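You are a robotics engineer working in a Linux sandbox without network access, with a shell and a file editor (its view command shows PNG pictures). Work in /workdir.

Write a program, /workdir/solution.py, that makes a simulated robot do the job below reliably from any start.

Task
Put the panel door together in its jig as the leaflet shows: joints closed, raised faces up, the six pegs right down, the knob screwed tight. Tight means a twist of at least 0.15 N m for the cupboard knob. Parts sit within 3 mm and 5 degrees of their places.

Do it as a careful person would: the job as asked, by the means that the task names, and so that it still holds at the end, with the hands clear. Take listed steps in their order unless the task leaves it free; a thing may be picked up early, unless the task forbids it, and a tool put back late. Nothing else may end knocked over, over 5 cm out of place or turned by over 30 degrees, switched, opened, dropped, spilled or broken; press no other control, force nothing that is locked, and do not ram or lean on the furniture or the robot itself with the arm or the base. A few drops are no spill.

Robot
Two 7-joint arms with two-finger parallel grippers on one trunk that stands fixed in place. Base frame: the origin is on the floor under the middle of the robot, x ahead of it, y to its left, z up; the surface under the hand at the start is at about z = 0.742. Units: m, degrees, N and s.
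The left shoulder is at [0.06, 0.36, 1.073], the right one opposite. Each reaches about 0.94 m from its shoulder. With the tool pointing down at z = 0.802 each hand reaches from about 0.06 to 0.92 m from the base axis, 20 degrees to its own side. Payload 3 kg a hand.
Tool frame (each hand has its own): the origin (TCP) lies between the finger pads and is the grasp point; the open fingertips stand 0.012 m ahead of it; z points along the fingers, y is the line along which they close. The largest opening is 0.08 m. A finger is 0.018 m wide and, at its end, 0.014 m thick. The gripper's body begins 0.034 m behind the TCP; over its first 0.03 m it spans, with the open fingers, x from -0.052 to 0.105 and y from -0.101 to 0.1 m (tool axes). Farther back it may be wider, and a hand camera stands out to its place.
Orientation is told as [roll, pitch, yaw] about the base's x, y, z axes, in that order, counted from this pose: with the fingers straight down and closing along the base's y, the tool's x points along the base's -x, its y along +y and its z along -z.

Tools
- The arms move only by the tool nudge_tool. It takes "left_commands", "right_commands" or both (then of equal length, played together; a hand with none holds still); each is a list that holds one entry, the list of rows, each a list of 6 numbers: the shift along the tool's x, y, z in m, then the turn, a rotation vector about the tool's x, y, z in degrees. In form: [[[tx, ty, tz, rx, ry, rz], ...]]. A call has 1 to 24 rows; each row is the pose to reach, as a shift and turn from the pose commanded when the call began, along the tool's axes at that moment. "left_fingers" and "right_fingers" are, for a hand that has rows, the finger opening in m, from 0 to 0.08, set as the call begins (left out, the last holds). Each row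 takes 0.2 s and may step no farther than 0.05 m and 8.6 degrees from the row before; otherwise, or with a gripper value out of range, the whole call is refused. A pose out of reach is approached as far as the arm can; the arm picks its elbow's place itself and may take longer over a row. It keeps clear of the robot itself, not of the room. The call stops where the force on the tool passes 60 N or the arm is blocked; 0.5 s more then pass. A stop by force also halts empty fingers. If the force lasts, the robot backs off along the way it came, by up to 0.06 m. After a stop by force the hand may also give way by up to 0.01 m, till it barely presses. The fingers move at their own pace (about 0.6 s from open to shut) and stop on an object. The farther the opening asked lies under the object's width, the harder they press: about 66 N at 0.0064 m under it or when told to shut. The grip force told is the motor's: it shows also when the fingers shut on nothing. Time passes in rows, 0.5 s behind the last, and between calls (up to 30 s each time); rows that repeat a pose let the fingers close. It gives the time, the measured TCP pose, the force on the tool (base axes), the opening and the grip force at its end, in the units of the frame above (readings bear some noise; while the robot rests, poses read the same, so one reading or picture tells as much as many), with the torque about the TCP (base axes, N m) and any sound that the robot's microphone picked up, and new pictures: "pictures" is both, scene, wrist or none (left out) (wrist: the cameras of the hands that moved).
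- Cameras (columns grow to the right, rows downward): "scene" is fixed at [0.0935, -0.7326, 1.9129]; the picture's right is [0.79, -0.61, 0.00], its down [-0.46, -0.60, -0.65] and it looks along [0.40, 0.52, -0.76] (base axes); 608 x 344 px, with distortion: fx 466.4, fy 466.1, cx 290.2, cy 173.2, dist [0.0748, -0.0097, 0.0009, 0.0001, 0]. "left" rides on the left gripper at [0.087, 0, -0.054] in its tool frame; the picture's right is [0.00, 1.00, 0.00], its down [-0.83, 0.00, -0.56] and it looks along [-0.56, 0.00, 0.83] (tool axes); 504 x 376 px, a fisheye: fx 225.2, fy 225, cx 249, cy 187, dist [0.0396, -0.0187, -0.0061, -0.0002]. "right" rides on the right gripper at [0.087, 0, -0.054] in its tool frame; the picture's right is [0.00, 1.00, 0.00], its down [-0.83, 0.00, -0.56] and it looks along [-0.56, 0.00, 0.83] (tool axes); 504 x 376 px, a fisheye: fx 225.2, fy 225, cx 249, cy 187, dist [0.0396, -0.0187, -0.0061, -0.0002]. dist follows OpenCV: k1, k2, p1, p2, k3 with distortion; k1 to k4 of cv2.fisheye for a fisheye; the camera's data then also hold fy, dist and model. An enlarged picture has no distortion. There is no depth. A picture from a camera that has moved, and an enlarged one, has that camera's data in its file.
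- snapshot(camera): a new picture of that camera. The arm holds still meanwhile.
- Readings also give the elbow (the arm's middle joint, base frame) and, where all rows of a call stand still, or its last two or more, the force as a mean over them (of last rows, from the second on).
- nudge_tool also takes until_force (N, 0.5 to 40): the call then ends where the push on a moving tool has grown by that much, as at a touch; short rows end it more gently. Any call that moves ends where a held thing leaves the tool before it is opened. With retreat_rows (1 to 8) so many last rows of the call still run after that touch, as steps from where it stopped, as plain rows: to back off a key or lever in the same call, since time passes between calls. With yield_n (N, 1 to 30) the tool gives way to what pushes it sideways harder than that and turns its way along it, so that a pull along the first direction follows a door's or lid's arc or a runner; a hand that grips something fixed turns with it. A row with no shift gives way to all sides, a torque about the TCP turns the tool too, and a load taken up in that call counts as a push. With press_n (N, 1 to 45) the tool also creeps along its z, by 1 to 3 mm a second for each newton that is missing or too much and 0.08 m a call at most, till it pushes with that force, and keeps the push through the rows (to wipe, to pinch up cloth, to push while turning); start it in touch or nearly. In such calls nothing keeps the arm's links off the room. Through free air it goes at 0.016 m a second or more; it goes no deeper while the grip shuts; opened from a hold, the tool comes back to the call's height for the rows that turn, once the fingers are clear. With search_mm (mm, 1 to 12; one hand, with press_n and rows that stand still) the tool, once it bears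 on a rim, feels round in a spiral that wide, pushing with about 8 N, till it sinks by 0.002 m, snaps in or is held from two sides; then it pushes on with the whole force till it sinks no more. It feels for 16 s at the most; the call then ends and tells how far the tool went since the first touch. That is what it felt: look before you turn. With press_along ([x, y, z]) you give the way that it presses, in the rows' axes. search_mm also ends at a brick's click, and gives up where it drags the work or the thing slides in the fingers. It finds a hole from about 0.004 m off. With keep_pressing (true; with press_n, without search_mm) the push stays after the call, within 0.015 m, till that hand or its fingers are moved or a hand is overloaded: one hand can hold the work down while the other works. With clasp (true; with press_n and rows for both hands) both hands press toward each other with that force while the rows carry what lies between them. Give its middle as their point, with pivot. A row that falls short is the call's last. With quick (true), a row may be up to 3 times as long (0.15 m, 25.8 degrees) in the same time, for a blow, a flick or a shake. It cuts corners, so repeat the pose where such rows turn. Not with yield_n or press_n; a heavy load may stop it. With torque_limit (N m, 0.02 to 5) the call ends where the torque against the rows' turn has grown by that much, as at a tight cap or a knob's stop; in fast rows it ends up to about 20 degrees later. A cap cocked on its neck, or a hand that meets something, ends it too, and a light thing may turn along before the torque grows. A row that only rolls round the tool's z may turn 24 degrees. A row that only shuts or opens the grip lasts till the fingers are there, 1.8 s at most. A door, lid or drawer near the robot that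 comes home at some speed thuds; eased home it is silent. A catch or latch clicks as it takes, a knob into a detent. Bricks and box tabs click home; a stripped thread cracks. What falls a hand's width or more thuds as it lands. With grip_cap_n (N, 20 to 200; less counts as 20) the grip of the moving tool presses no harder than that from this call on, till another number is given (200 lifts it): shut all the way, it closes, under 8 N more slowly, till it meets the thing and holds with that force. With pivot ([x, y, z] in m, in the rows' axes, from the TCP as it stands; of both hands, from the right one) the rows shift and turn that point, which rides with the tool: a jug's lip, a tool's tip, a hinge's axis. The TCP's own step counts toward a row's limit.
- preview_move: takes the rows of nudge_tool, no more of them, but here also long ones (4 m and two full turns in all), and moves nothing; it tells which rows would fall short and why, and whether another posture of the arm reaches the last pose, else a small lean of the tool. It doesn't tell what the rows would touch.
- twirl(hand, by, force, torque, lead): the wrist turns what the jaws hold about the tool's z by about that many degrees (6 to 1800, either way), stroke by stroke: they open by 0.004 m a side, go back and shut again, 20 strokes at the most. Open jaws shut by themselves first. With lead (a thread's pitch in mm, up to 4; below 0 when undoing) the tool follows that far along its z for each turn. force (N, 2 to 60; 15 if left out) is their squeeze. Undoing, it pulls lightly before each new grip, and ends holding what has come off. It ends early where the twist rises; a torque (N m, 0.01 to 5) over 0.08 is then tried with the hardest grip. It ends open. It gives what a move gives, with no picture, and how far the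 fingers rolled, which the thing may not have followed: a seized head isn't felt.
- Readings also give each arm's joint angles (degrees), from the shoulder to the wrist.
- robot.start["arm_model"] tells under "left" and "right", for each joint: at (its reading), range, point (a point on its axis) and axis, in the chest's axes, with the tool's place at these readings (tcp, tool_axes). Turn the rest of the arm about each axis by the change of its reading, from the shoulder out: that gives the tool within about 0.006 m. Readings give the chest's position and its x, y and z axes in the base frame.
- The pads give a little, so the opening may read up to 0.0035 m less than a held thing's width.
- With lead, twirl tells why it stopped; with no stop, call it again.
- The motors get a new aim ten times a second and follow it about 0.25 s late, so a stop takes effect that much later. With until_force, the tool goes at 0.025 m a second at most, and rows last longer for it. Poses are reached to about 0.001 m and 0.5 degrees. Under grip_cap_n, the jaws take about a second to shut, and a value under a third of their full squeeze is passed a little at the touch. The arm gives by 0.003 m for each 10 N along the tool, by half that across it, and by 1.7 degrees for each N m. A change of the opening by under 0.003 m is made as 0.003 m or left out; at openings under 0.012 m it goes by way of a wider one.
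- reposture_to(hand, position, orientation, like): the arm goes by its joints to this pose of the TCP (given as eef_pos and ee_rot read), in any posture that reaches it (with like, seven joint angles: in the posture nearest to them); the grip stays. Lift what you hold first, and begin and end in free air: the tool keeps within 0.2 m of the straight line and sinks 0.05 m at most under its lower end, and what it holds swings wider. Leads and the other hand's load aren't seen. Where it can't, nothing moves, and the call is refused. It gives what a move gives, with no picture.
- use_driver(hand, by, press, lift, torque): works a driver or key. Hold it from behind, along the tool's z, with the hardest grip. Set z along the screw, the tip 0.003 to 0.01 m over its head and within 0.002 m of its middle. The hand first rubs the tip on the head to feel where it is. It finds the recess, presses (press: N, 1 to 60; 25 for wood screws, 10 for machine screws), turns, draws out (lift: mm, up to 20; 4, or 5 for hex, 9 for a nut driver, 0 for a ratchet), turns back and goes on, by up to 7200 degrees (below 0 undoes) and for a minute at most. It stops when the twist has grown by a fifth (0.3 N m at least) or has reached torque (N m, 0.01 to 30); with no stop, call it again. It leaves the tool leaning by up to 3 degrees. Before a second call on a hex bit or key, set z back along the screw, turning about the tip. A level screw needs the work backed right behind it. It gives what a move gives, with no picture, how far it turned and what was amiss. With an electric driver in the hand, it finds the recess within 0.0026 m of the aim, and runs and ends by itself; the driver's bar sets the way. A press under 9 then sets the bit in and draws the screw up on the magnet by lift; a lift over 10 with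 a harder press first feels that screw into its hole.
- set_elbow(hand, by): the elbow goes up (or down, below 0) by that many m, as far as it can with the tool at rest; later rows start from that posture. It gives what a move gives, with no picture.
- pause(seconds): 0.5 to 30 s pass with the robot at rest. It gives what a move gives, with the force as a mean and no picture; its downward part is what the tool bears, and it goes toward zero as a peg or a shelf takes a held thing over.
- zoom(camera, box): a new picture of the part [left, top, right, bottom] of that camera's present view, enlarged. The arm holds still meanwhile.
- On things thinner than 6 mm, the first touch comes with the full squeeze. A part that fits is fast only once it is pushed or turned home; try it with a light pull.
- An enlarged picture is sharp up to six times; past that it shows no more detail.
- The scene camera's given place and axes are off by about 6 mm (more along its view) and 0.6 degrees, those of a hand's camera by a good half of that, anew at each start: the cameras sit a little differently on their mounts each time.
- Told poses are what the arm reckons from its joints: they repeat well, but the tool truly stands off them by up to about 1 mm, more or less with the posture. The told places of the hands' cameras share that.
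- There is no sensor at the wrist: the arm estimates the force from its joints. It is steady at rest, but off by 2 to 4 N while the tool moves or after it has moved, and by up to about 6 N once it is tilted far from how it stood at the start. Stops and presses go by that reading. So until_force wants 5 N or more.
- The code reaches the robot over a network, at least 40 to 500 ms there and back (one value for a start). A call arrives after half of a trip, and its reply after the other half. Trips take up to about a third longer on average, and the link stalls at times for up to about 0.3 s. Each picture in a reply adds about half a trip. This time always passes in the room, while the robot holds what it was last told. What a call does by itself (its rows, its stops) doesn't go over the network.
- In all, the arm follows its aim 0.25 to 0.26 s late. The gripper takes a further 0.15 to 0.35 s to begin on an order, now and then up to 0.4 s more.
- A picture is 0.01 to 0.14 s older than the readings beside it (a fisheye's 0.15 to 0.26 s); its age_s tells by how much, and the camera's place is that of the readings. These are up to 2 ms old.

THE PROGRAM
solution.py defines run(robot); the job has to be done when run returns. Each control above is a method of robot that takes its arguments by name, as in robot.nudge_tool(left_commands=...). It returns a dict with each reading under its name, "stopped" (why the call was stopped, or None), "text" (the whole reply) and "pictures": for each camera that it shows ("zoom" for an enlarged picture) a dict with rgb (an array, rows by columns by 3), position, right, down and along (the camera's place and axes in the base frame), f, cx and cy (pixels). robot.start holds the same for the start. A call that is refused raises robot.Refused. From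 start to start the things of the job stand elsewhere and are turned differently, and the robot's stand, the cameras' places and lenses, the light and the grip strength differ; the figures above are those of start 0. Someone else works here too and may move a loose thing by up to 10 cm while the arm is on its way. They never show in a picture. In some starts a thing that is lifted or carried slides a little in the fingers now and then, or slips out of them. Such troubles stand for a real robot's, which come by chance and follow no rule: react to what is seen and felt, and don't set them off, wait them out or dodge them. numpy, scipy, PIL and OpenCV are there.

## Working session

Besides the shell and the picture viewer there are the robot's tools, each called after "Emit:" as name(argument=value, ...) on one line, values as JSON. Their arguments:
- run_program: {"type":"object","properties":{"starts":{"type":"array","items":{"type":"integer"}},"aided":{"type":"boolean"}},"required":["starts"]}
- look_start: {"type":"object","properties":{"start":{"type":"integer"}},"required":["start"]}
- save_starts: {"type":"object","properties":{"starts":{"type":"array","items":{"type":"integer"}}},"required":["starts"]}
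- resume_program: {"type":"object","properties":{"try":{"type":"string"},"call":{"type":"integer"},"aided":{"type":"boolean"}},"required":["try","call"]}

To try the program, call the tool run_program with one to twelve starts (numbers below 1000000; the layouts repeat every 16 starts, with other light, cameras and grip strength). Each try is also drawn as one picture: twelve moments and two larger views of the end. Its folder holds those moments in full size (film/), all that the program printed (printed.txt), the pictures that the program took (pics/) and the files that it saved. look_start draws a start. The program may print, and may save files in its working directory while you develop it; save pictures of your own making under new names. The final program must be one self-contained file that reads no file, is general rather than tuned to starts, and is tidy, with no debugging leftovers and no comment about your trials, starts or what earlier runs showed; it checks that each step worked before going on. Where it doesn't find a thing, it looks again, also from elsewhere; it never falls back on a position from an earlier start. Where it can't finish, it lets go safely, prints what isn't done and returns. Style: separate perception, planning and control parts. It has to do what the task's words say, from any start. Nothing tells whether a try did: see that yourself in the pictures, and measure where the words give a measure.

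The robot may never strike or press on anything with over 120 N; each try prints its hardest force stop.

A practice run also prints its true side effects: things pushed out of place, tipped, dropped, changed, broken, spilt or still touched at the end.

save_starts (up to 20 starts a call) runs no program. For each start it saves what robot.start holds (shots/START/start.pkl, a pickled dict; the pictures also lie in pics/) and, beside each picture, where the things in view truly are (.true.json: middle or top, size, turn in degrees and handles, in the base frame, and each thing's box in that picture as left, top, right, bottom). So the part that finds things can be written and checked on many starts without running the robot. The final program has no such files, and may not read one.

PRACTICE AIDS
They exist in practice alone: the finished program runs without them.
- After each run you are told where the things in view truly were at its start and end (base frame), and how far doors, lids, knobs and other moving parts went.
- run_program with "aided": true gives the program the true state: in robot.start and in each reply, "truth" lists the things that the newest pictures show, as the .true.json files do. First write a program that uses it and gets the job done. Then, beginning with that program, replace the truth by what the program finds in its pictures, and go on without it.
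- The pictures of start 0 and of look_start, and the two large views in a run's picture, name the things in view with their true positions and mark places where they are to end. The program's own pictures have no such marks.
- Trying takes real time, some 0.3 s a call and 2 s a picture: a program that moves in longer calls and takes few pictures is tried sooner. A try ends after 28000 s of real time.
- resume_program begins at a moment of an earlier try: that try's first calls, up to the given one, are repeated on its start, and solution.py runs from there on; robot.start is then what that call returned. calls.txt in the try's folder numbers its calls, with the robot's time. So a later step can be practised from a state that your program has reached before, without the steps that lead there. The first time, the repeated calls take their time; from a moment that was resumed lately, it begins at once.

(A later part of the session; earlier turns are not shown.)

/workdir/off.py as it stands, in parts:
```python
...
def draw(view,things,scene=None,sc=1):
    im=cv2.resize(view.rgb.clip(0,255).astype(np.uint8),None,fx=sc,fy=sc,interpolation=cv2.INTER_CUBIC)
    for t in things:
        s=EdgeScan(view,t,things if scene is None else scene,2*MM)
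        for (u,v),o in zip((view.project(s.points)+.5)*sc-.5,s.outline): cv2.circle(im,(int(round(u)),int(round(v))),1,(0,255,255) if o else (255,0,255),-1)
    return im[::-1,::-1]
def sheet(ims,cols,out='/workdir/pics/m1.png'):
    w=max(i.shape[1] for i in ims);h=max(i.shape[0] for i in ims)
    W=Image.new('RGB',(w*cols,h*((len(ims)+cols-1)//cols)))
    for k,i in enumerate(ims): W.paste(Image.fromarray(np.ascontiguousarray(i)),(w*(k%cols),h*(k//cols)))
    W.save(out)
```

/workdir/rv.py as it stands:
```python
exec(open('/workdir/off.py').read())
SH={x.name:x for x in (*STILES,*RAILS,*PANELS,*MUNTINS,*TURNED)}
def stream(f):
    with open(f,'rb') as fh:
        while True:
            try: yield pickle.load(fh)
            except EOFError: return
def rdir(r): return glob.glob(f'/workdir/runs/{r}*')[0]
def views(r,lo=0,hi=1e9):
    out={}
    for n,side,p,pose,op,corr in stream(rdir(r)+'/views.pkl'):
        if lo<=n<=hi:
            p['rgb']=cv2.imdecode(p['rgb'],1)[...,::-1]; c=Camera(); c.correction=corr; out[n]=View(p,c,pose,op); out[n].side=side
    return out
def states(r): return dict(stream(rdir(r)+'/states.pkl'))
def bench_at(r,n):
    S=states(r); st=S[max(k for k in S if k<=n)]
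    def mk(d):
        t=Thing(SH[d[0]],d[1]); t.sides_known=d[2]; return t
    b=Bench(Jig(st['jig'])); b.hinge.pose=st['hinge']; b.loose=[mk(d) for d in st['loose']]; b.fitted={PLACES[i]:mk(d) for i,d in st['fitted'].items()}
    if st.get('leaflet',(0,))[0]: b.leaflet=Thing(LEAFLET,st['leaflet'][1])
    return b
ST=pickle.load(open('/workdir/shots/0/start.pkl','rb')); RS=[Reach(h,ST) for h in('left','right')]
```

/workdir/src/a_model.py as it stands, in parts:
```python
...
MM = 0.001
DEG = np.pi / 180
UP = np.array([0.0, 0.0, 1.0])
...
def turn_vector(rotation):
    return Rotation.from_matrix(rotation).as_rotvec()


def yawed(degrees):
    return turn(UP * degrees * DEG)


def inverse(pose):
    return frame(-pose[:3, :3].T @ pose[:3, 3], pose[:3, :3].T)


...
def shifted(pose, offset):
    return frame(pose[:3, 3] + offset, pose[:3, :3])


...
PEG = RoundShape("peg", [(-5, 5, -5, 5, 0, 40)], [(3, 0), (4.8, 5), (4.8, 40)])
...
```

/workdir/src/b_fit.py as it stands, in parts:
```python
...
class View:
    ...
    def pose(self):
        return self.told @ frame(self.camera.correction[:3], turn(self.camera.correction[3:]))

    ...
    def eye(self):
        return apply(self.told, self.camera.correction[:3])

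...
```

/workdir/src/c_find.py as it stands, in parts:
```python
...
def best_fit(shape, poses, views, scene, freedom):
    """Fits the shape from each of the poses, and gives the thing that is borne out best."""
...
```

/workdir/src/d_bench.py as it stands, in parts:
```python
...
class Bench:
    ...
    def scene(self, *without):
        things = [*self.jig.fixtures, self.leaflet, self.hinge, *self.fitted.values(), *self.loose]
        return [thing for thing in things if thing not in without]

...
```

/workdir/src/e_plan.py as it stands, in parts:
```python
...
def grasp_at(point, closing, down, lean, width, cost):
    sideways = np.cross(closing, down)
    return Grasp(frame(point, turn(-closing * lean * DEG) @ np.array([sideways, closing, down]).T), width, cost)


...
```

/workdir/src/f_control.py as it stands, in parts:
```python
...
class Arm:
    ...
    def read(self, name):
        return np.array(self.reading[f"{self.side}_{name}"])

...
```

View /workdir/pics/m1.png

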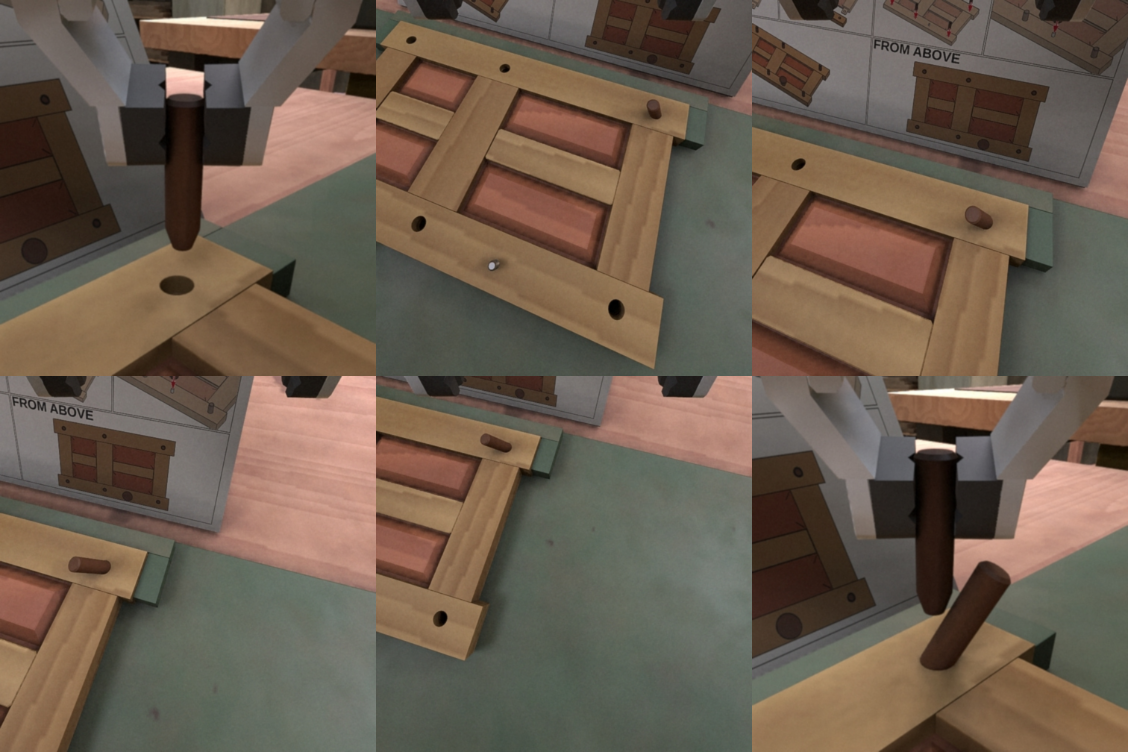

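```bash
cd /workdir && grep -H "in hand" runs/01[4-7]*/log.txt | python -c "
import sys,re
for l in sys.stdin:
    m=re.findall(r'\[([^\]]*)\]',l); v=[float(x) for x in m[1].split()]; w=[float(x) for x in m[2].split()]
    if max(map(abs,v))>1.9 or max(map(abs,w))>0.5: print(l.strip()[5:150])
" | grep -E "peg|knob \[" | tail -30; grep -H "passed its limit" runs/0*/log.txt | cut -c1-150; awk -F'[][ ]' '$2>=378 && $2<=392' runs/017_start58/log.txt | grep -E "feel|PUSH|refit knob" | cut -c1-150; sed -n '/^def pusher_opening/,/^def viewpoint/p' src/e_plan.py; grep -n "def toppled" -A3 src/a_model.py
```

```text
016_start33/log.txt:[550 809s]    in hand peg  [-0.3  0.3  0.7] [-0.1 -2.5  0. ] 0.98 width 8.9
016_start33/log.txt:[568 831s]    in hand peg SLID [-2.   0.  -0.6] [-0.  -1.7  0. ] 0.98 width 8.9
016_start37/log.txt:[532 796s]    in hand peg SLID [-0.4 -0.2 -0.3] [ 0. -7.  0.] 0.88 width 8.8
016_start37/log.txt:[647 943s]    in hand peg SLID [-2.2  0.6  0.3] [-0.2 -0.9 -0. ] 0.98 width 9.2
016_start37/log.txt:[781 1124s]    in hand peg  [-0.2  0.  -1.1] [-0. -2. -0.] 0.99 width 8.8
016_start39/log.txt:[92 137s]    in hand peg SLID [ 0.8 -0.3 -1.2] [ 0.1 -2.9  0. ] 0.98 width 8.8
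016_start39/log.txt:[453 660s]    in hand peg  [ 0.7 -0.   0.5] [0.  0.6 0. ] 0.0 width 8.8
016_start39/log.txt:[476 706s]    in hand peg  [-0.9  0.  -1. ] [-0. -2.  0.] 0.98 width 8.8
016_start39/log.txt:[494 729s]    in hand peg  [-0.7  0.3 -0.1] [-0.1 -2.6 -0. ] 0.99 width 8.8
016_start39/log.txt:[512 752s]    in hand peg SLID [ 0.5  0.1 -1.8] [-0.  -3.8 -0. ] 0.99 width 8.6
016_start39/log.txt:[531 788s]    in hand peg SLID [ 1.6  0.2 -1.4] [-0.1 -3.7  0. ] 0.98 width 8.6
016_start39/log.txt:[549 811s]    in hand peg  [-0.3 -0.1 -0.3] [-0.  -3.1 -0. ] 0.99 width 8.8
016_start43/log.txt:[94 158s]    in hand peg SLID [-0.1  0.3 -1.2] [-0.1 -2.5  0. ] 0.97 width 8.8
016_start44/log.txt:[136 214s]    in hand peg  [-0.9 -0.1  0.4] [ 0.1 -1.7  0. ] 0.97 width 9.0
016_start45/log.txt:[662 1009s]    in hand peg SLID [-0.4  1.1  0.3] [-0.5 -3.4  0.1] 0.75 width 9.0
016_start45/log.txt:[682 1034s]    in hand peg SLID [ 0.4  0.2 -0.8] [-0.  -3.6  0. ] 0.96 width 8.6
016_start45/log.txt:[700 1057s]    in hand peg SLID [ 0.1 -0.3 -0.2] [ 0.2 -2.8 -0. ] 0.98 width 8.9
016_start45/log.txt:[718 1080s]    in hand peg SLID [-0.1 -0.1  0.1] [ 0.1 -3.6 -0. ] 0.98 width 8.6
016_start45/log.txt:[736 1104s]    in hand peg SLID [-0.5  0.2  2.3] [-0.1 -3.4 -0. ] 0.99 width 8.9
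016_start45/log.txt:[754 1127s]    in hand peg SLID [ 6.9  0.4 -5. ] [-0.1 13.3  0. ] 0.98 width 8.8
016_start45/log.txt:[784 1179s]    in hand peg SLID [10.5 -1.5 -6.9] [ 0.4  9.  -0.2] 0.45 width 8.9
017_start51/log.txt:[461 716s]    in hand peg [-1.2  0.1 -2.1] [0. 0. 0.] 0.97 width 10.1
017_start51/log.txt:[481 743s]    in hand peg [ 2.1  0.5 -3.1] [-0.   6.1  0. ] 0.97 width 10.1
017_start59/log.txt:[508 777s]    in hand peg [ 6.3  0.5 -5.2] [-0.   9.8  0. ] 0.73 width 9.2
017_start60/log.txt:[480 753s]    in hand peg [-1.   0.1 -2. ] [0. 0. 0.] 0.78 width 10.0
017_start61/log.txt:[416 670s]    in hand peg [-0.3  0.2  2.5] [0. 0. 0.] 0.9 width 9.0
017_start61/log.txt:[454 731s]    in hand peg [-1.   0.3  2.1] [0. 0. 0.] 0.95 width 8.7
017_start61/log.txt:[510 811s]    in hand peg [-2.1 -0.2  2.9] [ 0.  -2.4  0. ] 0.98 width 8.7
017_start61/log.txt:[529 839s]    in hand peg [-1.1 -0.1  2.2] [0. 0. 0.] 0.88 width 9.0
017_start62/log.txt:[370 628s]    in hand peg [-0.5  0.1  2.1] [0. 0. 0.] 0.93 width 8.9
runs/016_start37/log.txt:[449 692s]     nudge_tool right  {'until_force': 9.0} F [ 0.2 -0.1  0.6] stops so far: 1, the hardest at 60 N | stopped in ro
runs/017_start54/log.txt:[393 627s]     nudge_tool left  {'until_force': 7} F [-0.2 -0.6 -0.9] stops so far: 1, the hardest at 60 N | stopped in row 1
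runs/017_start54/log.txt:[395 630s]     nudge_tool left  {'until_force': 9} F [ 0.1 -1.  -1.1] stops so far: 2, the hardest at 60 N | stopped in row 1
runs/017_start58/log.txt:[293 596s]     nudge_tool right  {'until_force': 7} F [-2.1  0.1  2.8] stops so far: 1, the hardest at 60 N | stopped in row 
runs/017_start58/log.txt:[385 772s]     nudge_tool right  {'until_force': 8} F [ 0.7  1.5 -0.6] stops so far: 2, the hardest at 60 N | stopped in row 
[380 761s]    refit knob stile@[-165.1    1.4    0. ] yaw 0.1 tilt 0 s0.94 moved [0.9 1.4 0. ] [0.  0.  0.1]
[380 761s] PUSH_HOME knob stile@[-165.1    1.4    0. ] yaw 0.1 tilt 0 s0.94 ->(-134,0)
[383 769s]    feel False left [ 0.3 -0.2  0.6] F [1.1 1.3 1.5]
[384 771s]    feel True left [28.6 -0.9 -0.6] F [-1.   0.6 -1.3]
[385 772s]    feel True left [16.6 -0.5  0.4] F [ 0.7  1.5 -0.6]
[386 774s]    feel True left [ 4.5 -0.2 -0.5] F [2.2 0.9 0.5]
[391 780s]    refit knob stile@[-134.     0.6    0. ] yaw -0.2 tilt 0 s0.91 moved [ 2.  -0.8  0. ] [ 0.   0.  -0.3]
def pusher_opening(shape):
    """How far apart the fingertips are set to push this part."""
    return 0.0 if shape in RAILS else min(shape.size[1] - 54 * MM, WIDEST_OPENING)


def corridor(jig, place):
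    """The space that a part and the fingers sweep as it is set down and brought home."""
    if place.shape in TURNED:
        return Solid([Thing(Shape("corridor", [(-22, 22, -22, 22, 20, 50)]), jig.at(place.x, place.y))])
    half_x, half_y = place.shape.size[:2] / 2 / MM
    fingers = pusher_opening(place.shape) / 2 / MM + 28
    boxes = [(place.start - half_x, place.x + half_x, place.y - half_y, place.y + half_y, 0, 50),
             (place.start - half_x - 24, place.start, place.y - fingers, place.y + fingers, 0, 50)]
    if place.shape in RAILS:
        boxes.append((place.start - 30, place.start + 30, place.y - half_y - 24, place.y + half_y + 24, 0, 50))
    return Solid([Thing(Shape("corridor", boxes), jig.pose)])


def things_in_the_way(bench, place, thing):
    """The loose things that lie on the thing, or where it has to pass."""
    others, solid = [other for other in bench.loose if other is not thing], Solid([thing])
    on_top = [other for other in others if other.middle[2] > thing.middle[2] + 4 * MM and solid.gap(Solid([other])) < MM]
    return on_top + [other for other in others if corridor(bench.jig, place).gap(Solid([other])) < 4 * MM]


def plan_push(bench, reaches, thing, direction, length, opening):
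    """How to push the thing this far with the fingertips; or None."""
    room, solid, options = Room(bench, thing), Solid([thing]), []
    behind = thing.middle + direction * (((thing.cloud - thing.middle) @ direction).min() - 40 * MM)
    for reach, flip, lean in itertools.product(reaches, (1, -1), (0, 8, 16, 24, -12, -24)):
        rotation = pointing_down(heading(direction * flip), lean * flip)
        start = frame([*behind[:2], thing.cloud[:, 2].min() + 3 * MM + fingertip_drop(rotation)], rotation)
        for _ in range(4):
            start = shifted(start, direction * solid.gap(Solid([Thing(fingers_shape(opening), start)])))
        stroke = [shifted(start, direction * distance) for distance in np.linspace(-RUN_UP, length, 6)]
        cost = max(map(reach.strain, stroke)) + max(lean / 20, -lean / 5) + 0.5 * reaches.index(reach)
        if cost < np.inf and all(room.admits(pose, opening, 1.5 * MM) for pose in stroke):
            options.append((cost, Push(thing, reach, start, opening, direction, length)))
    return min(options, key=lambda option: option[0])[1] if options else None


def plan_press(bench, reaches, peg, seat, tool):
    """A reach and a pose, turned little from the tool's, with the shut fingertips on the seated peg; or None."""
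    room, head, options = Room(bench, peg), apply(seat, UP * PEG.height), []
    for reach, yaw, lean in itertools.product(reaches, range(-180, 180, 30), (0, 15, -15, -30, -40)):
        rotation = pointing_down(heading(tool[:3, 1]) - 90 + yaw, lean)
        pose = frame(head - rotation @ [np.sign(lean) * FINGER_HALF_WIDTH, 0, FINGERTIP], rotation)
        cost = reach.strain(pose) + abs(lean) / 15 + abs(yaw) / 300 + 2 * reaches.index(reach)
        if cost < np.inf and room.admits(pose, 0.0, 3 * MM):
            options.append((cost, reach, pose))
    return min(options, key=lambda option: option[0])[1:] if options else None


def viewpoint(lens, point, distance, yaw, slant, lean):
317:    def toppled(self):
318-        return self.tilt > 50
319-
320-    @property
```

```bash
cd /workdir && sed -n '70,200p' dev.py; cat build.py; sed -n '/^def upright_grasps/,/^def tipping/p' src/e_plan.py; grep -n "^PEG\|^KNOB \|^KNOB=\|^HOLDER" -A1 src/a_model.py
```

```text
_wrap(Handler, 'grip', lambda s, o: L('   plan', (o.reach.side, (o.grasp.pose[:3, 3] / MM).round().tolist(), 'lean', round(angle_between(o.grasp.pose[:3, 2], -UP) * -np.sign(o.grasp.pose[2, 0])), 'open', round(o.opening / MM), 'goal', s.bench.jig.local(o.goal[:3, 3]).round(1).tolist())))
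def _d(a, b, R): return f"{(R.T @ (a[:3, 3] - b[:3, 3])) / MM} {R.T @ turn_vector(a[:3, :3] @ b[:3, :3].T) / DEG}"
_wrap(None, 'refit_in_hand', after=lambda o, t, tool, *a: L('   in hand', t.shape.name, _d(o.pose, t.pose, tool[:3, :3]), round(o.score, 2), 'width', round(_G['hands'].arm.opening / MM, 1)))
_wrap(Bench, 'refit', lambda s, t, *a, **k: _G.update(p=t.pose), lambda o, s, t, *a, **k: (t in s.loose or not o or np.abs(t.pose - _G['p'])[:3, 3].max() > 0.7 * MM) and L('   refit', _where(t), 'moved', _d(t.pose, _G['p'], s.jig.pose[:3, :3])))
_wrap(Arm, 'feel', after=lambda o, s, goal, *a, **k: L('   feel', o, 'left', (_G['hands'].bench.jig.pose[:3, :3].T @ (goal - s.pose)[:3, 3]) / MM, 'F', s.read('wrist_force')))
_wrap(Setback, '__init__', lambda s, m, *a: L('SETBACK', m))
_wrap(Arm, 'use', lambda s, *a, **k: _G.update(j=s.read('joint angles').round().tolist(), q=s.pose), lambda o, s, *a, **k: L('   joints', _G['j'], '->', s.read('joint angles').round().tolist(), _d(s.pose, _G['q'], np.eye(3))))
for _n in ('press_down', 'search_down'): _wrap(Arm, _n, lambda s, *a, **k: _G.update(q=s.pose), lambda o, s, *a, **k: L('   went', _d(s.pose, _G['q'], np.eye(3))))
if DROPS:
    import random as _rd
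    _bring = Handler.bring
    def _dropping(s, transfer, height):
        if 'rng' not in _G: _G['rng'] = _rd.Random(round(s.bench.jig.pose[0, 3] * 1e6)); _G['drops'] = 0
        rng = _G['rng']
        if rng.random() < DROPS:
            arm = s.hands.arm; arm.step(UP * 25 * MM)
            route = plan_route(arm.reach, arm.aim, shifted(transfer.goal @ transfer.grasp.pose, UP * height), s.hands.room, arm.opening, arm.load)
            k = rng.randrange(len(route)); L('PRACTICE DROP', arm.load.shape.name, k, len(route), s.bench.jig.local((route[k] @ arm.load.pose)[:3, 3]))
            arm.follow(route[:k + 1])
            arm.nudge(route[k:k + 4], arm.opening + 6 * MM)
        return _bring(s, transfer, height)
    Handler.bring = _dropping
if SKIP:
    LEAFLET_STEPS[1:4] = []
_persist = persist
def persist(action, done, recover):
    b = _G['hands'].bench
    if not (b and b.loose + list(b.fitted) and (done() or not b.open_places())): _persist(action, done, recover)
_run = run
def run(robot):
    r = _Rob(robot); t0 = _tm.time()
    if RESUME:
        st = _pk.loads(RESUME)
        r.start['arm_model'] = st['model']
        r.start.update(robot.pause(seconds=0.5)); _G['n'] = RESUME_N + 1
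        r.start['pictures'] = {h: {'position': np.zeros(3)} for h in ('left', 'right')}
        def stock(s):
            def mk(d):
                t = Thing(_SH[d[0]], d[1]); t.sides_known = d[2]; return t
            b = s.hands.bench = Bench(Jig(st['jig'])); b.hinge.pose = st['hinge']
            if st.get('leaflet', (0,))[0]: b.leaflet = Thing(LEAFLET, st['leaflet'][1])
            b.loose = [mk(d) for d in st['loose']]; b.fitted = {PLACES[i]: mk(d) for i, d in st['fitted'].items()}
            b.line_ups.update({PLACES[i]: n for i, n in st.get('line_ups', {}).items()})
            for a in s.hands.arms: a.camera.correction, a.lens = st['cams'][a.side]
            s.hands.arms.sort(key=lambda a: st['order'].index(a.side))
            return b
        Scout.take_stock = stock
    try: (EXPERIMENT or _run)(r)
    except _Stop: print('stopped early')
    except Exception: L(_tb.format_exc()); print(_tb.format_exc()[-300:])
    b = _G['hands'].bench
    print('fitted', b and len(b.fitted), 'calls', _G['n'], 'sim', round(_G['t']), 'real', round(_tm.time() - t0))
"""build.py final | build.py dev [stop=N] [maxt=S] [resume=RUN:CALL] [exp=file] [v=1]"""
import sys,glob,pickle
src=''.join(open(f).read() for f in sorted(glob.glob('/workdir/src/*.py')))
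def stream(f):
    with open(f,'rb') as fh:
        while True:
            try: yield pickle.load(fh)
            except EOFError: return
if sys.argv[1]=='dev':
    o=dict(a.split('=') for a in sys.argv[2:]); res=None; n=0
    if 'resume' in o:
        r,n=o['resume'].split(':'); n=int(n); S=dict(stream(glob.glob(f'/workdir/runs/{r}*/states.pkl')[0]))
        assert n in S,list(S); res=pickle.dumps(S[n])
    src+=f"\nSTOP_AFTER={o.get('stop',99)}\nMAX_T={o.get('maxt',4000)}\nDROPS={o.get('drops',0)}\nSKIP={o.get('skip',0)}\nVERBOSE={o.get('v',0)}\nRESUME={res!r}\nRESUME_N={n}\nEXPERIMENT=None\n"+open('/workdir/dev.py').read()
    if 'exp' in o: src+=open(o['exp']).read()
compile(src,'solution.py','exec'); open('/workdir/solution.py','w').write(src)
def upright_grasps(shape, leans=(0, 10, -10, 20, -20, -30, -40)):
    height = 34 * MM if shape is PEG else 21 * MM
    for yaw, lean in itertools.product(range(0, 360, 15), leans):
        yield grasp_at(UP * height, yawed(yaw)[:, 1], -UP, lean, shape.size[0], abs(lean) / 20)


def toppled_grasps(thing):
    """Grasps of a peg or knob on its side; those that are well aslant can also stand it up."""
    shape, up = thing.shape, thing.pose[2, :3]
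    across = unit(np.cross(up, UP))
    heights = (33, 27, 20, 13) if shape is PEG else (20,)
    grasps = [grasp_at(UP * height * MM, flip * across, -UP, lean, shape.size[0], abs(lean) / 40 + (heights[0] - height) / 6)
              for height in heights for flip in (1, -1) for lean in range(-100, 101, 5 if height > 20 or shape is KNOB else 10)]
    if shape is PEG:
        grasps += [grasp_at(shape.middle + across * offset * MM, flip * UP, -up, 0, shape.height, 5 + abs(offset) / 5)
                   for flip in (1, -1) for offset in (0, 3, -3, 6, -6)]
    for grasp in grasps:
        tool = thing.pose @ grasp.pose
        for clearance in (1, 3.5, 6) if grasp.width == PEG.height else (1,) if tool[2, 2] < -0.5 else ():
            too_low = fingertip_drop(tool[:3, :3]) + clearance * MM - (tool[2, 3] - thing.cloud[:, 2].min())
            yield Grasp(grasp.pose @ frame([0, 0, min(too_low / tool[2, 2], 0)]), grasp.width, grasp.cost + clearance)


def grasps_of(thing):
    if thing.shape in TURNED:
        return list(toppled_grasps(thing) if thing.toppled else upright_grasps(thing.shape))
    return list(edgewise_grasps(thing) if thing.toppled else flat_grasps(thing.shape))


def alike(shape, pose):
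    """The poses, turned about the vertical, in which the shape looks the same as in this one."""
    step = 360 if pose[2, 2] < 0.99 else 30 if shape in TURNED else 180 if shape.reversible else 360
    return [pose @ frame(rotation=yawed(yaw)) for yaw in range(0, 360, step)]


def holds(bench, reaches, thing, grasps, room, spare):
    """The ways to take the thing with this much to spare beside it: (cost, reach, grasp)."""
    for reach, grasp in itertools.product(reaches, grasps_of(thing) if grasps is None else grasps):
        tool = thing.pose @ grasp.pose
        cost = grasp.cost + reach.strain(tool) + np.linalg.norm(tool[:3, 3] - reach.shoulder) + 0.1 * reaches.index(reach)
        cost += sum(2 * np.exp(-np.square((tool - hold) * [3, 3, 3, 60]).sum()) for hold in bench.failed_holds)
        if cost < np.inf and room.admits(tool, grasp.width + 2 * spare, 0.5 * spare):
            yield cost, reach, grasp


def hemmed_in(bench, reaches, thing, *without):
    return not any(holds(bench, reaches, thing, None, Room(bench, thing, *without), SPARES[-1]))


def plan_transfer(bench, reaches, thing, goals, grasps=None, without=()):
    """The easiest way for one hand to take the thing and set it in one of the goal poses, or None."""
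    room = Room(bench, thing, *without)
    goals = [pose for goal in goals for pose in alike(thing.shape, goal)]
    for spare in SPARES:
        options = []
        for (cost, reach, grasp), goal in itertools.product(holds(bench, reaches, thing, grasps, room, spare), goals):
            change = (goal - thing.pose) @ grasp.pose
            cost += 3 * np.linalg.norm(change[:3, 3]) + 0.2 * np.linalg.norm(change[:3, 0]) + 10 * goal[2, 3]
            options.append((cost, Transfer(thing, reach, grasp, grasp.width + 2 * spare, goal)))
        least, best = np.inf, None
        for cost, transfer in sorted(options, key=lambda option: option[0]):
            if cost < least:
                target = transfer.goal @ transfer.grasp.pose
                cost += transfer.reach.strain(target)
                if cost < least and room.admits(target, transfer.opening, 0.5 * spare):
                    least, best = cost, transfer
        if best:
            return best
    return None


def tipping(thing):
278:PEG = RoundShape("peg", [(-5, 5, -5, 5, 0, 40)], [(3, 0), (4.8, 5), (4.8, 40)])
279:KNOB = RoundShape("knob", [(-14, 14, -9, 9, 0, 30), (-9, 9, -14, 14, 0, 30)],
280-                  [(9, 0), (9, 3.5), (7, 7), (7, 13), (14, 15.5), (14, 24), (12.5, 26), (8, 28.5), (2, 30)])
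--
291:HOLDER = Shape("peg holder", [(-47, 27, 244, 362, 0, 16)])
292:HOLDER_HOLES = [(x, y, 2) for x in (-31, 11) for y in (261, 303, 345)]
293-LEAFLET = Shape("leaflet", [(0, 100, -210, 210, 0, 310)], [line((0, y, 12), (0, y, 280)) for y in (-210, 210)])
```

```bash
cd /workdir && sed -n '/^def best_fit/,/^def /p' src/c_find.py; sed -n '/^def fit(/,$p' src/b_fit.py; for a in 016_start45:736:800 017_start51:470:492; do IFS=: read r lo hi <<< $a; awk -F'[][ ]' -v lo=$lo -v hi=$hi '$2>=lo && $2<=hi' runs/$r/log.txt | grep -E "plan|in hand|feel|went|SETBACK|DONE" | cut -c1-140; done
```

```text
def best_fit(shape, poses, views, scene, freedom):
    """Fits the shape from each of the poses, and gives the thing that is borne out best."""
    poses = list(poses)
    views = best_views(views, apply(poses[0], shape.middle))

    def ranked(starts, reaches):
        things = [Thing(shape, pose) for pose in starts]
        for thing in things:
            fit([thing], views, scene, freedom, reaches)
            thing.score = support(thing, views, scene) or 0.0
        return sorted(things, key=lambda thing: -thing.score)

    rough = ranked(poses, (6 * MM, 3 * MM))[:3]
    if rough[0].score < SURE and shape not in TURNED:
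        rough += ranked([rough[0].pose @ frame(shape.along * slide * MM) for slide in (-9, 9)], (5 * MM, 3 * MM))[:1]
    return ranked([thing.pose for thing in rough], (2 * MM, MM))[0]


def flat_poses(hint, level):
def fit(things, views, scene, freedom, reaches=(4 * MM, 2 * MM, MM), camera=None):
    """Moves the things (and corrects the camera, if given) till their edges meet those seen.

    The columns of freedom are the shifts and turns that a thing may make, at their likely size.
    """
    count = 6 * len(things) + 6
    total = np.zeros(count)
    if camera:
        total[-6:] = camera.correction / MOUNT_PLAY
    for reach in reaches:
        terms = []
        for (index, thing), view in itertools.product(enumerate(things), views):
            scan = EdgeScan(view, thing, scene, 1.5 * reach)
            if len(scan.points):
                mount = -scan.motion(view.eye) @ np.kron(np.eye(2), view.told[:3, :3]) * MOUNT_PLAY
                jacobian = np.hstack([scan.motion(thing.middle) @ freedom, mount * (view.camera is camera)])
                terms.append((scan, jacobian, np.r_[6 * index:6 * index + 6, count - 6:count]))
        change = np.zeros(count)
        for spread in reach * np.array([0.8, 0.6, 0.45, 0.3]):
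            normal, pull = np.eye(count), -(total + change)
            for scan, jacobian, slots in terms:
                expected = jacobian @ change[slots]
                offset, strength = scan.match(expected, spread)
                miss = offset - expected
                weight = saturated(strength) * np.where(scan.outline, 1, 0.25) / scan.noise ** 2
                weight /= (1 + (miss / np.maximum(1.5 * spread, 2 * scan.noise)) ** 2) ** 2
                normal[np.ix_(slots, slots)] += jacobian.T @ (jacobian * weight[:, None])
                pull[slots] += jacobian.T @ (weight * miss)
            change += np.linalg.solve(normal, pull)
        total += change
        for thing, twist in zip(things, change[:-6].reshape(-1, 6) @ freedom.T):
            thing.pose = shifted(turned_about(thing.pose, thing.middle, twist[3:]), twist[:3])
        if camera:
            camera.correction = total[-6:] * MOUNT_PLAY


def support(thing, views, scene):
    """From 0 to 1, how well the pictures bear out all sides of the outline; None if unseen."""
    found, weights, numbers, sides = [], [], [], set()
    for view in views:
        scan = EdgeScan(view, thing, scene, 2 * MM)
        if scan.sides:
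            offset, strength = scan.match(np.zeros(len(scan.points)), 0.5 * MM)
            found.append((saturated(strength) * np.exp(-(offset / (0.4 * MM + 2 * scan.noise)) ** 4))[scan.outline])
            weights.append(scan.noise[scan.outline] ** -2)
            numbers.append(scan.numbers[scan.outline])
            sides |= scan.sides
    if sum(map(len, found)) < 10:
        return None
    found, weights, numbers = map(np.concatenate, (found, weights, numbers))
    scores = sorted(np.average(found[numbers == side], weights=weights[numbers == side]) for side in sides)
    return float(np.average(found, weights=weights) + np.mean(scores[:max(1, len(scores) // 3)])) / 2


[736 1104s]    in hand peg SLID [-0.5  0.2  2.3] [-0.1 -3.4 -0. ] 0.99 width 8.9
[738 1106s]    feel False left [-0.2  0.1 -0.1] F [-0.1 -0.4  2.2]
[743 1113s]    feel True left [-0.1  0.5 -7. ] F [ 0.1  0.1 -0.6]
[744 1114s] DONE peg@[-133.7   20.6    0. ] yaw 0.0 tilt 0 s0.93
[744 1114s]    plan ('left', [0.0, 0.0, 36.0], 'lean', 0, 'open', 24, 'goal', [-133.8, 130.6, 8.0])
[749 1121s]    feel False left [-0.3 -0.3 -1.3] F [-1.3  0.1  0.7]
[754 1127s]    in hand peg SLID [ 6.9  0.4 -5. ] [-0.1 13.3  0. ] 0.98 width 8.8
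[756 1129s]    feel True left [ -0.1  -0.2 -17.4] F [ 0.1  0.6 -0.9]
[757 1146s]     nudge_tool left  {'press_n': 10, 'search_mm': 4} F [-4.2  3.8  7.6] the left tool went since the first touch: [0.0042, 0.005
[757 1146s]    went [4.4 5.3 0.1] [ 0.3 -0.  -0.8]
[757 1146s] SETBACK a peg did not find its hole
[760 1152s]    feel True left [-0.7  1.1 -1.5] F [ 0.3 -1.1  2.2]
[774 1163s]    plan ('left', [0.0, 0.0, 36.0], 'lean', 0, 'open', 24, 'goal', [-133.7, 130.2, 8.0])
[779 1173s]    feel False left [ 0.2  0.2 -0.2] F [-0.3 -0.9  0.9]
[784 1179s]    in hand peg SLID [10.5 -1.5 -6.9] [ 0.4  9.  -0.2] 0.45 width 8.9
[786 1182s]    feel True left [ -0.4  -1.  -22.9] F [-1.1  0.8  0.6]
[787 1199s]     nudge_tool left  {'press_n': 10, 'search_mm': 4} F [ 3.4 -2.7  8.1] the left tool went since the first touch: [-0.0007, -0.0
[787 1199s]    went [ 0.  -1.1  0.1] [-0.2 -0.6  0.8]
[787 1199s] SETBACK a peg did not find its hole
[790 1206s]    feel False left [-1.2  1.2  0.7] F [-1.7 -1.1  4.8]
[470 729s]    went [ 0.4 -0.9  0. ] [-0.  -0.2  0.1]
[471 730s] DONE peg@[-131.1 -129.5    0.9] yaw 0.0 tilt 0 s0.89
[471 730s]    plan ('left', [0.0, 0.0, 34.0], 'lean', 0, 'open', 24, 'goal', [-131.1, 20.5, 8.0])
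[476 738s]    feel False left [ 0.1 -0.1  1.5] F [0.5 0.9 0.3]
[481 743s]    in hand peg [ 2.1  0.5 -3.1] [-0.   6.1  0. ] 0.97 width 10.1
[483 745s]    feel False left [-0.1 -0.5  0.3] F [0.2 0.5 0.5]
[488 753s]    feel True left [-0.6  0.2 -7.8] F [0.7 0.1 0.7]
[489 754s]    went [ 0.7 -0.4 -0.2] [ 0.4 -0.2  0. ]
[490 755s] DONE peg@[-131.1   20.7    0.6] yaw 0.1 tilt 0 s0.84
[490 755s]    plan ('left', [0.0, 0.0, 34.0], 'lean', 0, 'open', 24, 'goal', [-131.2, 130.7, 8.0])
```

```bash
cd /workdir && cat > solution.py <<'E'
import numpy as np
from scipy.spatial.transform import Rotation
def run(robot):
    s=robot.pause(seconds=0.5)
    for h in ('left','right'):
        if s[h+'_gripper_width']<0.012:
            o=robot.snapshot(camera=h)
            p=np.array(s[h+'_eef_pos']); R=Rotation.from_euler('xyz',s[h+'_ee_rot'],degrees=True).as_matrix()@np.diag([-1,1,-1])
            print(h,p,s[h+'_ee_rot'])
            for t in o['truth'] if isinstance(o['truth'],list) else o['truth']['things']:
                if np.linalg.norm(np.array(t['centre'])-p)<0.04: print(t, (R.T@(np.array(t['centre'])-p)*1000).round(1))
E
cat > t33.py <<'E'
exec(open('rv.py').read())
ims=[]
for r,n,h,lean in (('016_start45',754,36,0),('016_start45',784,36,0),('017_start51',481,34,0),('017_start59',508,34,20),('017_start61',510,34,0),('017_start59',903,34,20)):
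    V=list(views(r,n-1,n).values()); b=bench_at(r,n)
    tool=[p for k,s,_,p,*x in stream(rdir(r)+'/views.pkl') if k==n][0]
    g=grasp_at(UP*h*MM,yawed(0)[:,1],-UP,lean,0.01,0); p0=tool@inverse(g.pose)
    axes=np.kron(np.eye(2),tool[:3,:3]); R=tool[:3,:3]
    starts=[shifted(p0,R@np.array([x,0,z])*MM) for x in (-4,0,4) for z in (-4,0,4)]
    for name,fr in (('shift',(5,.3,5,0,0,0)),('swing',(5,.3,5,0,8,0))):
        t=best_fit(PEG,starts,V,b.scene(),axes*np.r_[np.array(fr[:3])*MM,np.array(fr[3:])*DEG])
        print(r,n,name,'tip',R.T@(t.pose-p0)[:3,3]/MM,'mid',R.T@(t.middle-tool[:3,3])/MM,'rot',R.T@turn_vector(t.pose[:3,:3]@p0[:3,:3].T)/DEG,round(t.score,2),round(t.tilt,1))
        if len(ims)<8: ims.append(cv2.resize(draw(V[1],[t],[]),(300,300)))
sheet(ims,4)
E
python t33.py
```

```text
016_start45 754 shift tip [-1.2   0.53  3.48] mid [-1.2   0.53 19.48] rot [0. 0. 0.] 0.96 0.1
016_start45 754 swing tip [0.88 0.5  0.89] mid [ 2.25  0.5  16.93] rot [-0.   -3.91 -0.  ] 0.96 4.0
016_start45 784 shift tip [-0.18 -1.52  6.66] mid [-0.18 -1.52 22.66] rot [0. 0. 0.] 0.6 0.1
016_start45 784 swing tip [ 1.94 -1.42  3.71] mid [ 3.54 -1.42 19.78] rot [ 0.   -4.59 -0.  ] 0.5 4.6
017_start51 481 shift tip [-0.51  0.5  -0.71] mid [-0.51  0.5  13.29] rot [0. 0. 0.] 0.9 0.2
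017_start51 481 swing tip [ 2.03  0.52 -3.  ] mid [-0.23  0.52 11.13] rot [0.  6.5 0. ] 0.96 6.4
017_start59 508 shift tip [-0.98  0.43  4.53] mid [ 3.81  0.43 17.68] rot [0. 0. 0.] 0.96 0.1
017_start59 508 swing tip [-0.42  0.43  3.24] mid [ 7.21  0.43 15.59] rot [-0.   -8.47 -0.  ] 0.96 8.4
017_start61 510 shift tip [-3.33 -0.28  4.48] mid [-3.33 -0.28 18.48] rot [0. 0. 0.] 0.97 0.1
017_start61 510 swing tip [-1.79 -0.25  2.55] mid [-0.85 -0.25 16.58] rot [ 0.  -2.7  0. ] 0.98 2.8
017_start59 903 shift tip [-0.48  0.16 -0.52] mid [ 4.31  0.16 12.63] rot [0. 0. 0.] 0.95 0.2
017_start59 903 swing tip [-0.32  0.16 -1.11] mid [ 6.61  0.16 11.4 ] rot [-0.   -6.42 -0.  ] 0.95 6.4
```

Emit:
resume_program(try="017_start59", call=508, aided=true)

```text
start 59: the program ran to its end; ended at 778 s after 2 calls; force stops 0; side effects: door peg6 is still touched; picture: runs/018_start59/film.png
truly, at the start (base frame, m): knob stile middle [0.494, 0.107, 0.761], turned -96.0 degrees; end rail middle [0.576, 0.474, 0.756], turned 159.0 degrees; lock rail middle [0.775, 0.516, 0.756], turned -95.0 degrees; end rail middle [0.62, 0.243, 0.756], turned -155.0 degrees; short raised panel middle [0.714, -0.146, 0.755], turned -96.0 degrees; short raised panel middle [0.628, -0.055, 0.755], turned 26.0 degrees; short muntin middle [0.615, 0.04, 0.756], turned 5.0 degrees; long raised panel middle [0.763, -0.243, 0.755], turned 175.0 degrees; long raised panel middle [0.61, -0.27, 0.755], turned -96.0 degrees; long muntin middle [0.504, -0.194, 0.756], turned 171.0 degrees; drawbore peg middle [0.754, 0.426, 0.768], turned -96.0 degrees; drawbore peg middle [0.749, 0.384, 0.768], turned -96.0 degrees; drawbore peg middle [0.717, 0.238, 0.766], turned 91.0 degrees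; drawbore peg middle [0.796, 0.421, 0.768], turned -96.0 degrees; drawbore peg middle [0.791, 0.379, 0.768], turned -96.0 degrees; drawbore peg middle [0.787, 0.338, 0.768], turned -96.0 degrees
truly, at the end (base frame, m): knob stile middle [0.616, 0.095, 0.761], turned -96.0 degrees; end rail middle [0.677, -0.043, 0.756], turned 83.0 degrees; lock rail middle [0.694, 0.106, 0.756], turned -96.0 degrees; end rail middle [0.706, 0.216, 0.756], turned -96.0 degrees; short raised panel middle [0.666, 0.166, 0.755], turned -96.0 degrees; short raised panel middle [0.736, 0.158, 0.755], turned 84.0 degrees; short muntin middle [0.701, 0.162, 0.756], turned -96.0 degrees; long raised panel middle [0.65, 0.034, 0.755], turned -97.0 degrees; long raised panel middle [0.721, 0.026, 0.755], turned -96.0 degrees; long muntin middle [0.685, 0.029, 0.756], turned 83.0 degrees; drawbore peg middle [0.757, 0.426, 0.768], turned -99.0 degrees; drawbore peg middle [0.753, 0.385, 0.768], turned -100.0 degrees; drawbore peg middle [0.748, 0.343, 0.768], turned 81.0 degrees; drawbore peg middle [0.799, 0.422, 0.768], turned -99.0 degrees; drawbore peg middle [0.794, 0.38, 0.768], turned -99.0 degrees; drawbore peg middle [0.75, -0.053, 0.798], turned -84.0 degrees
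left [ 0.7497 -0.0532  0.8165] [0.0, -19.9, -51.2]
{'name': 'drawbore peg', 'centre': [0.75, -0.053, 0.798], 'size': [0.01, 0.01, 0.04], 'yaw': -84.0, 'tilt': 2, 'foot_top_z': [0.778, 0.818]} [ 6.3  0.4 17.4]
```

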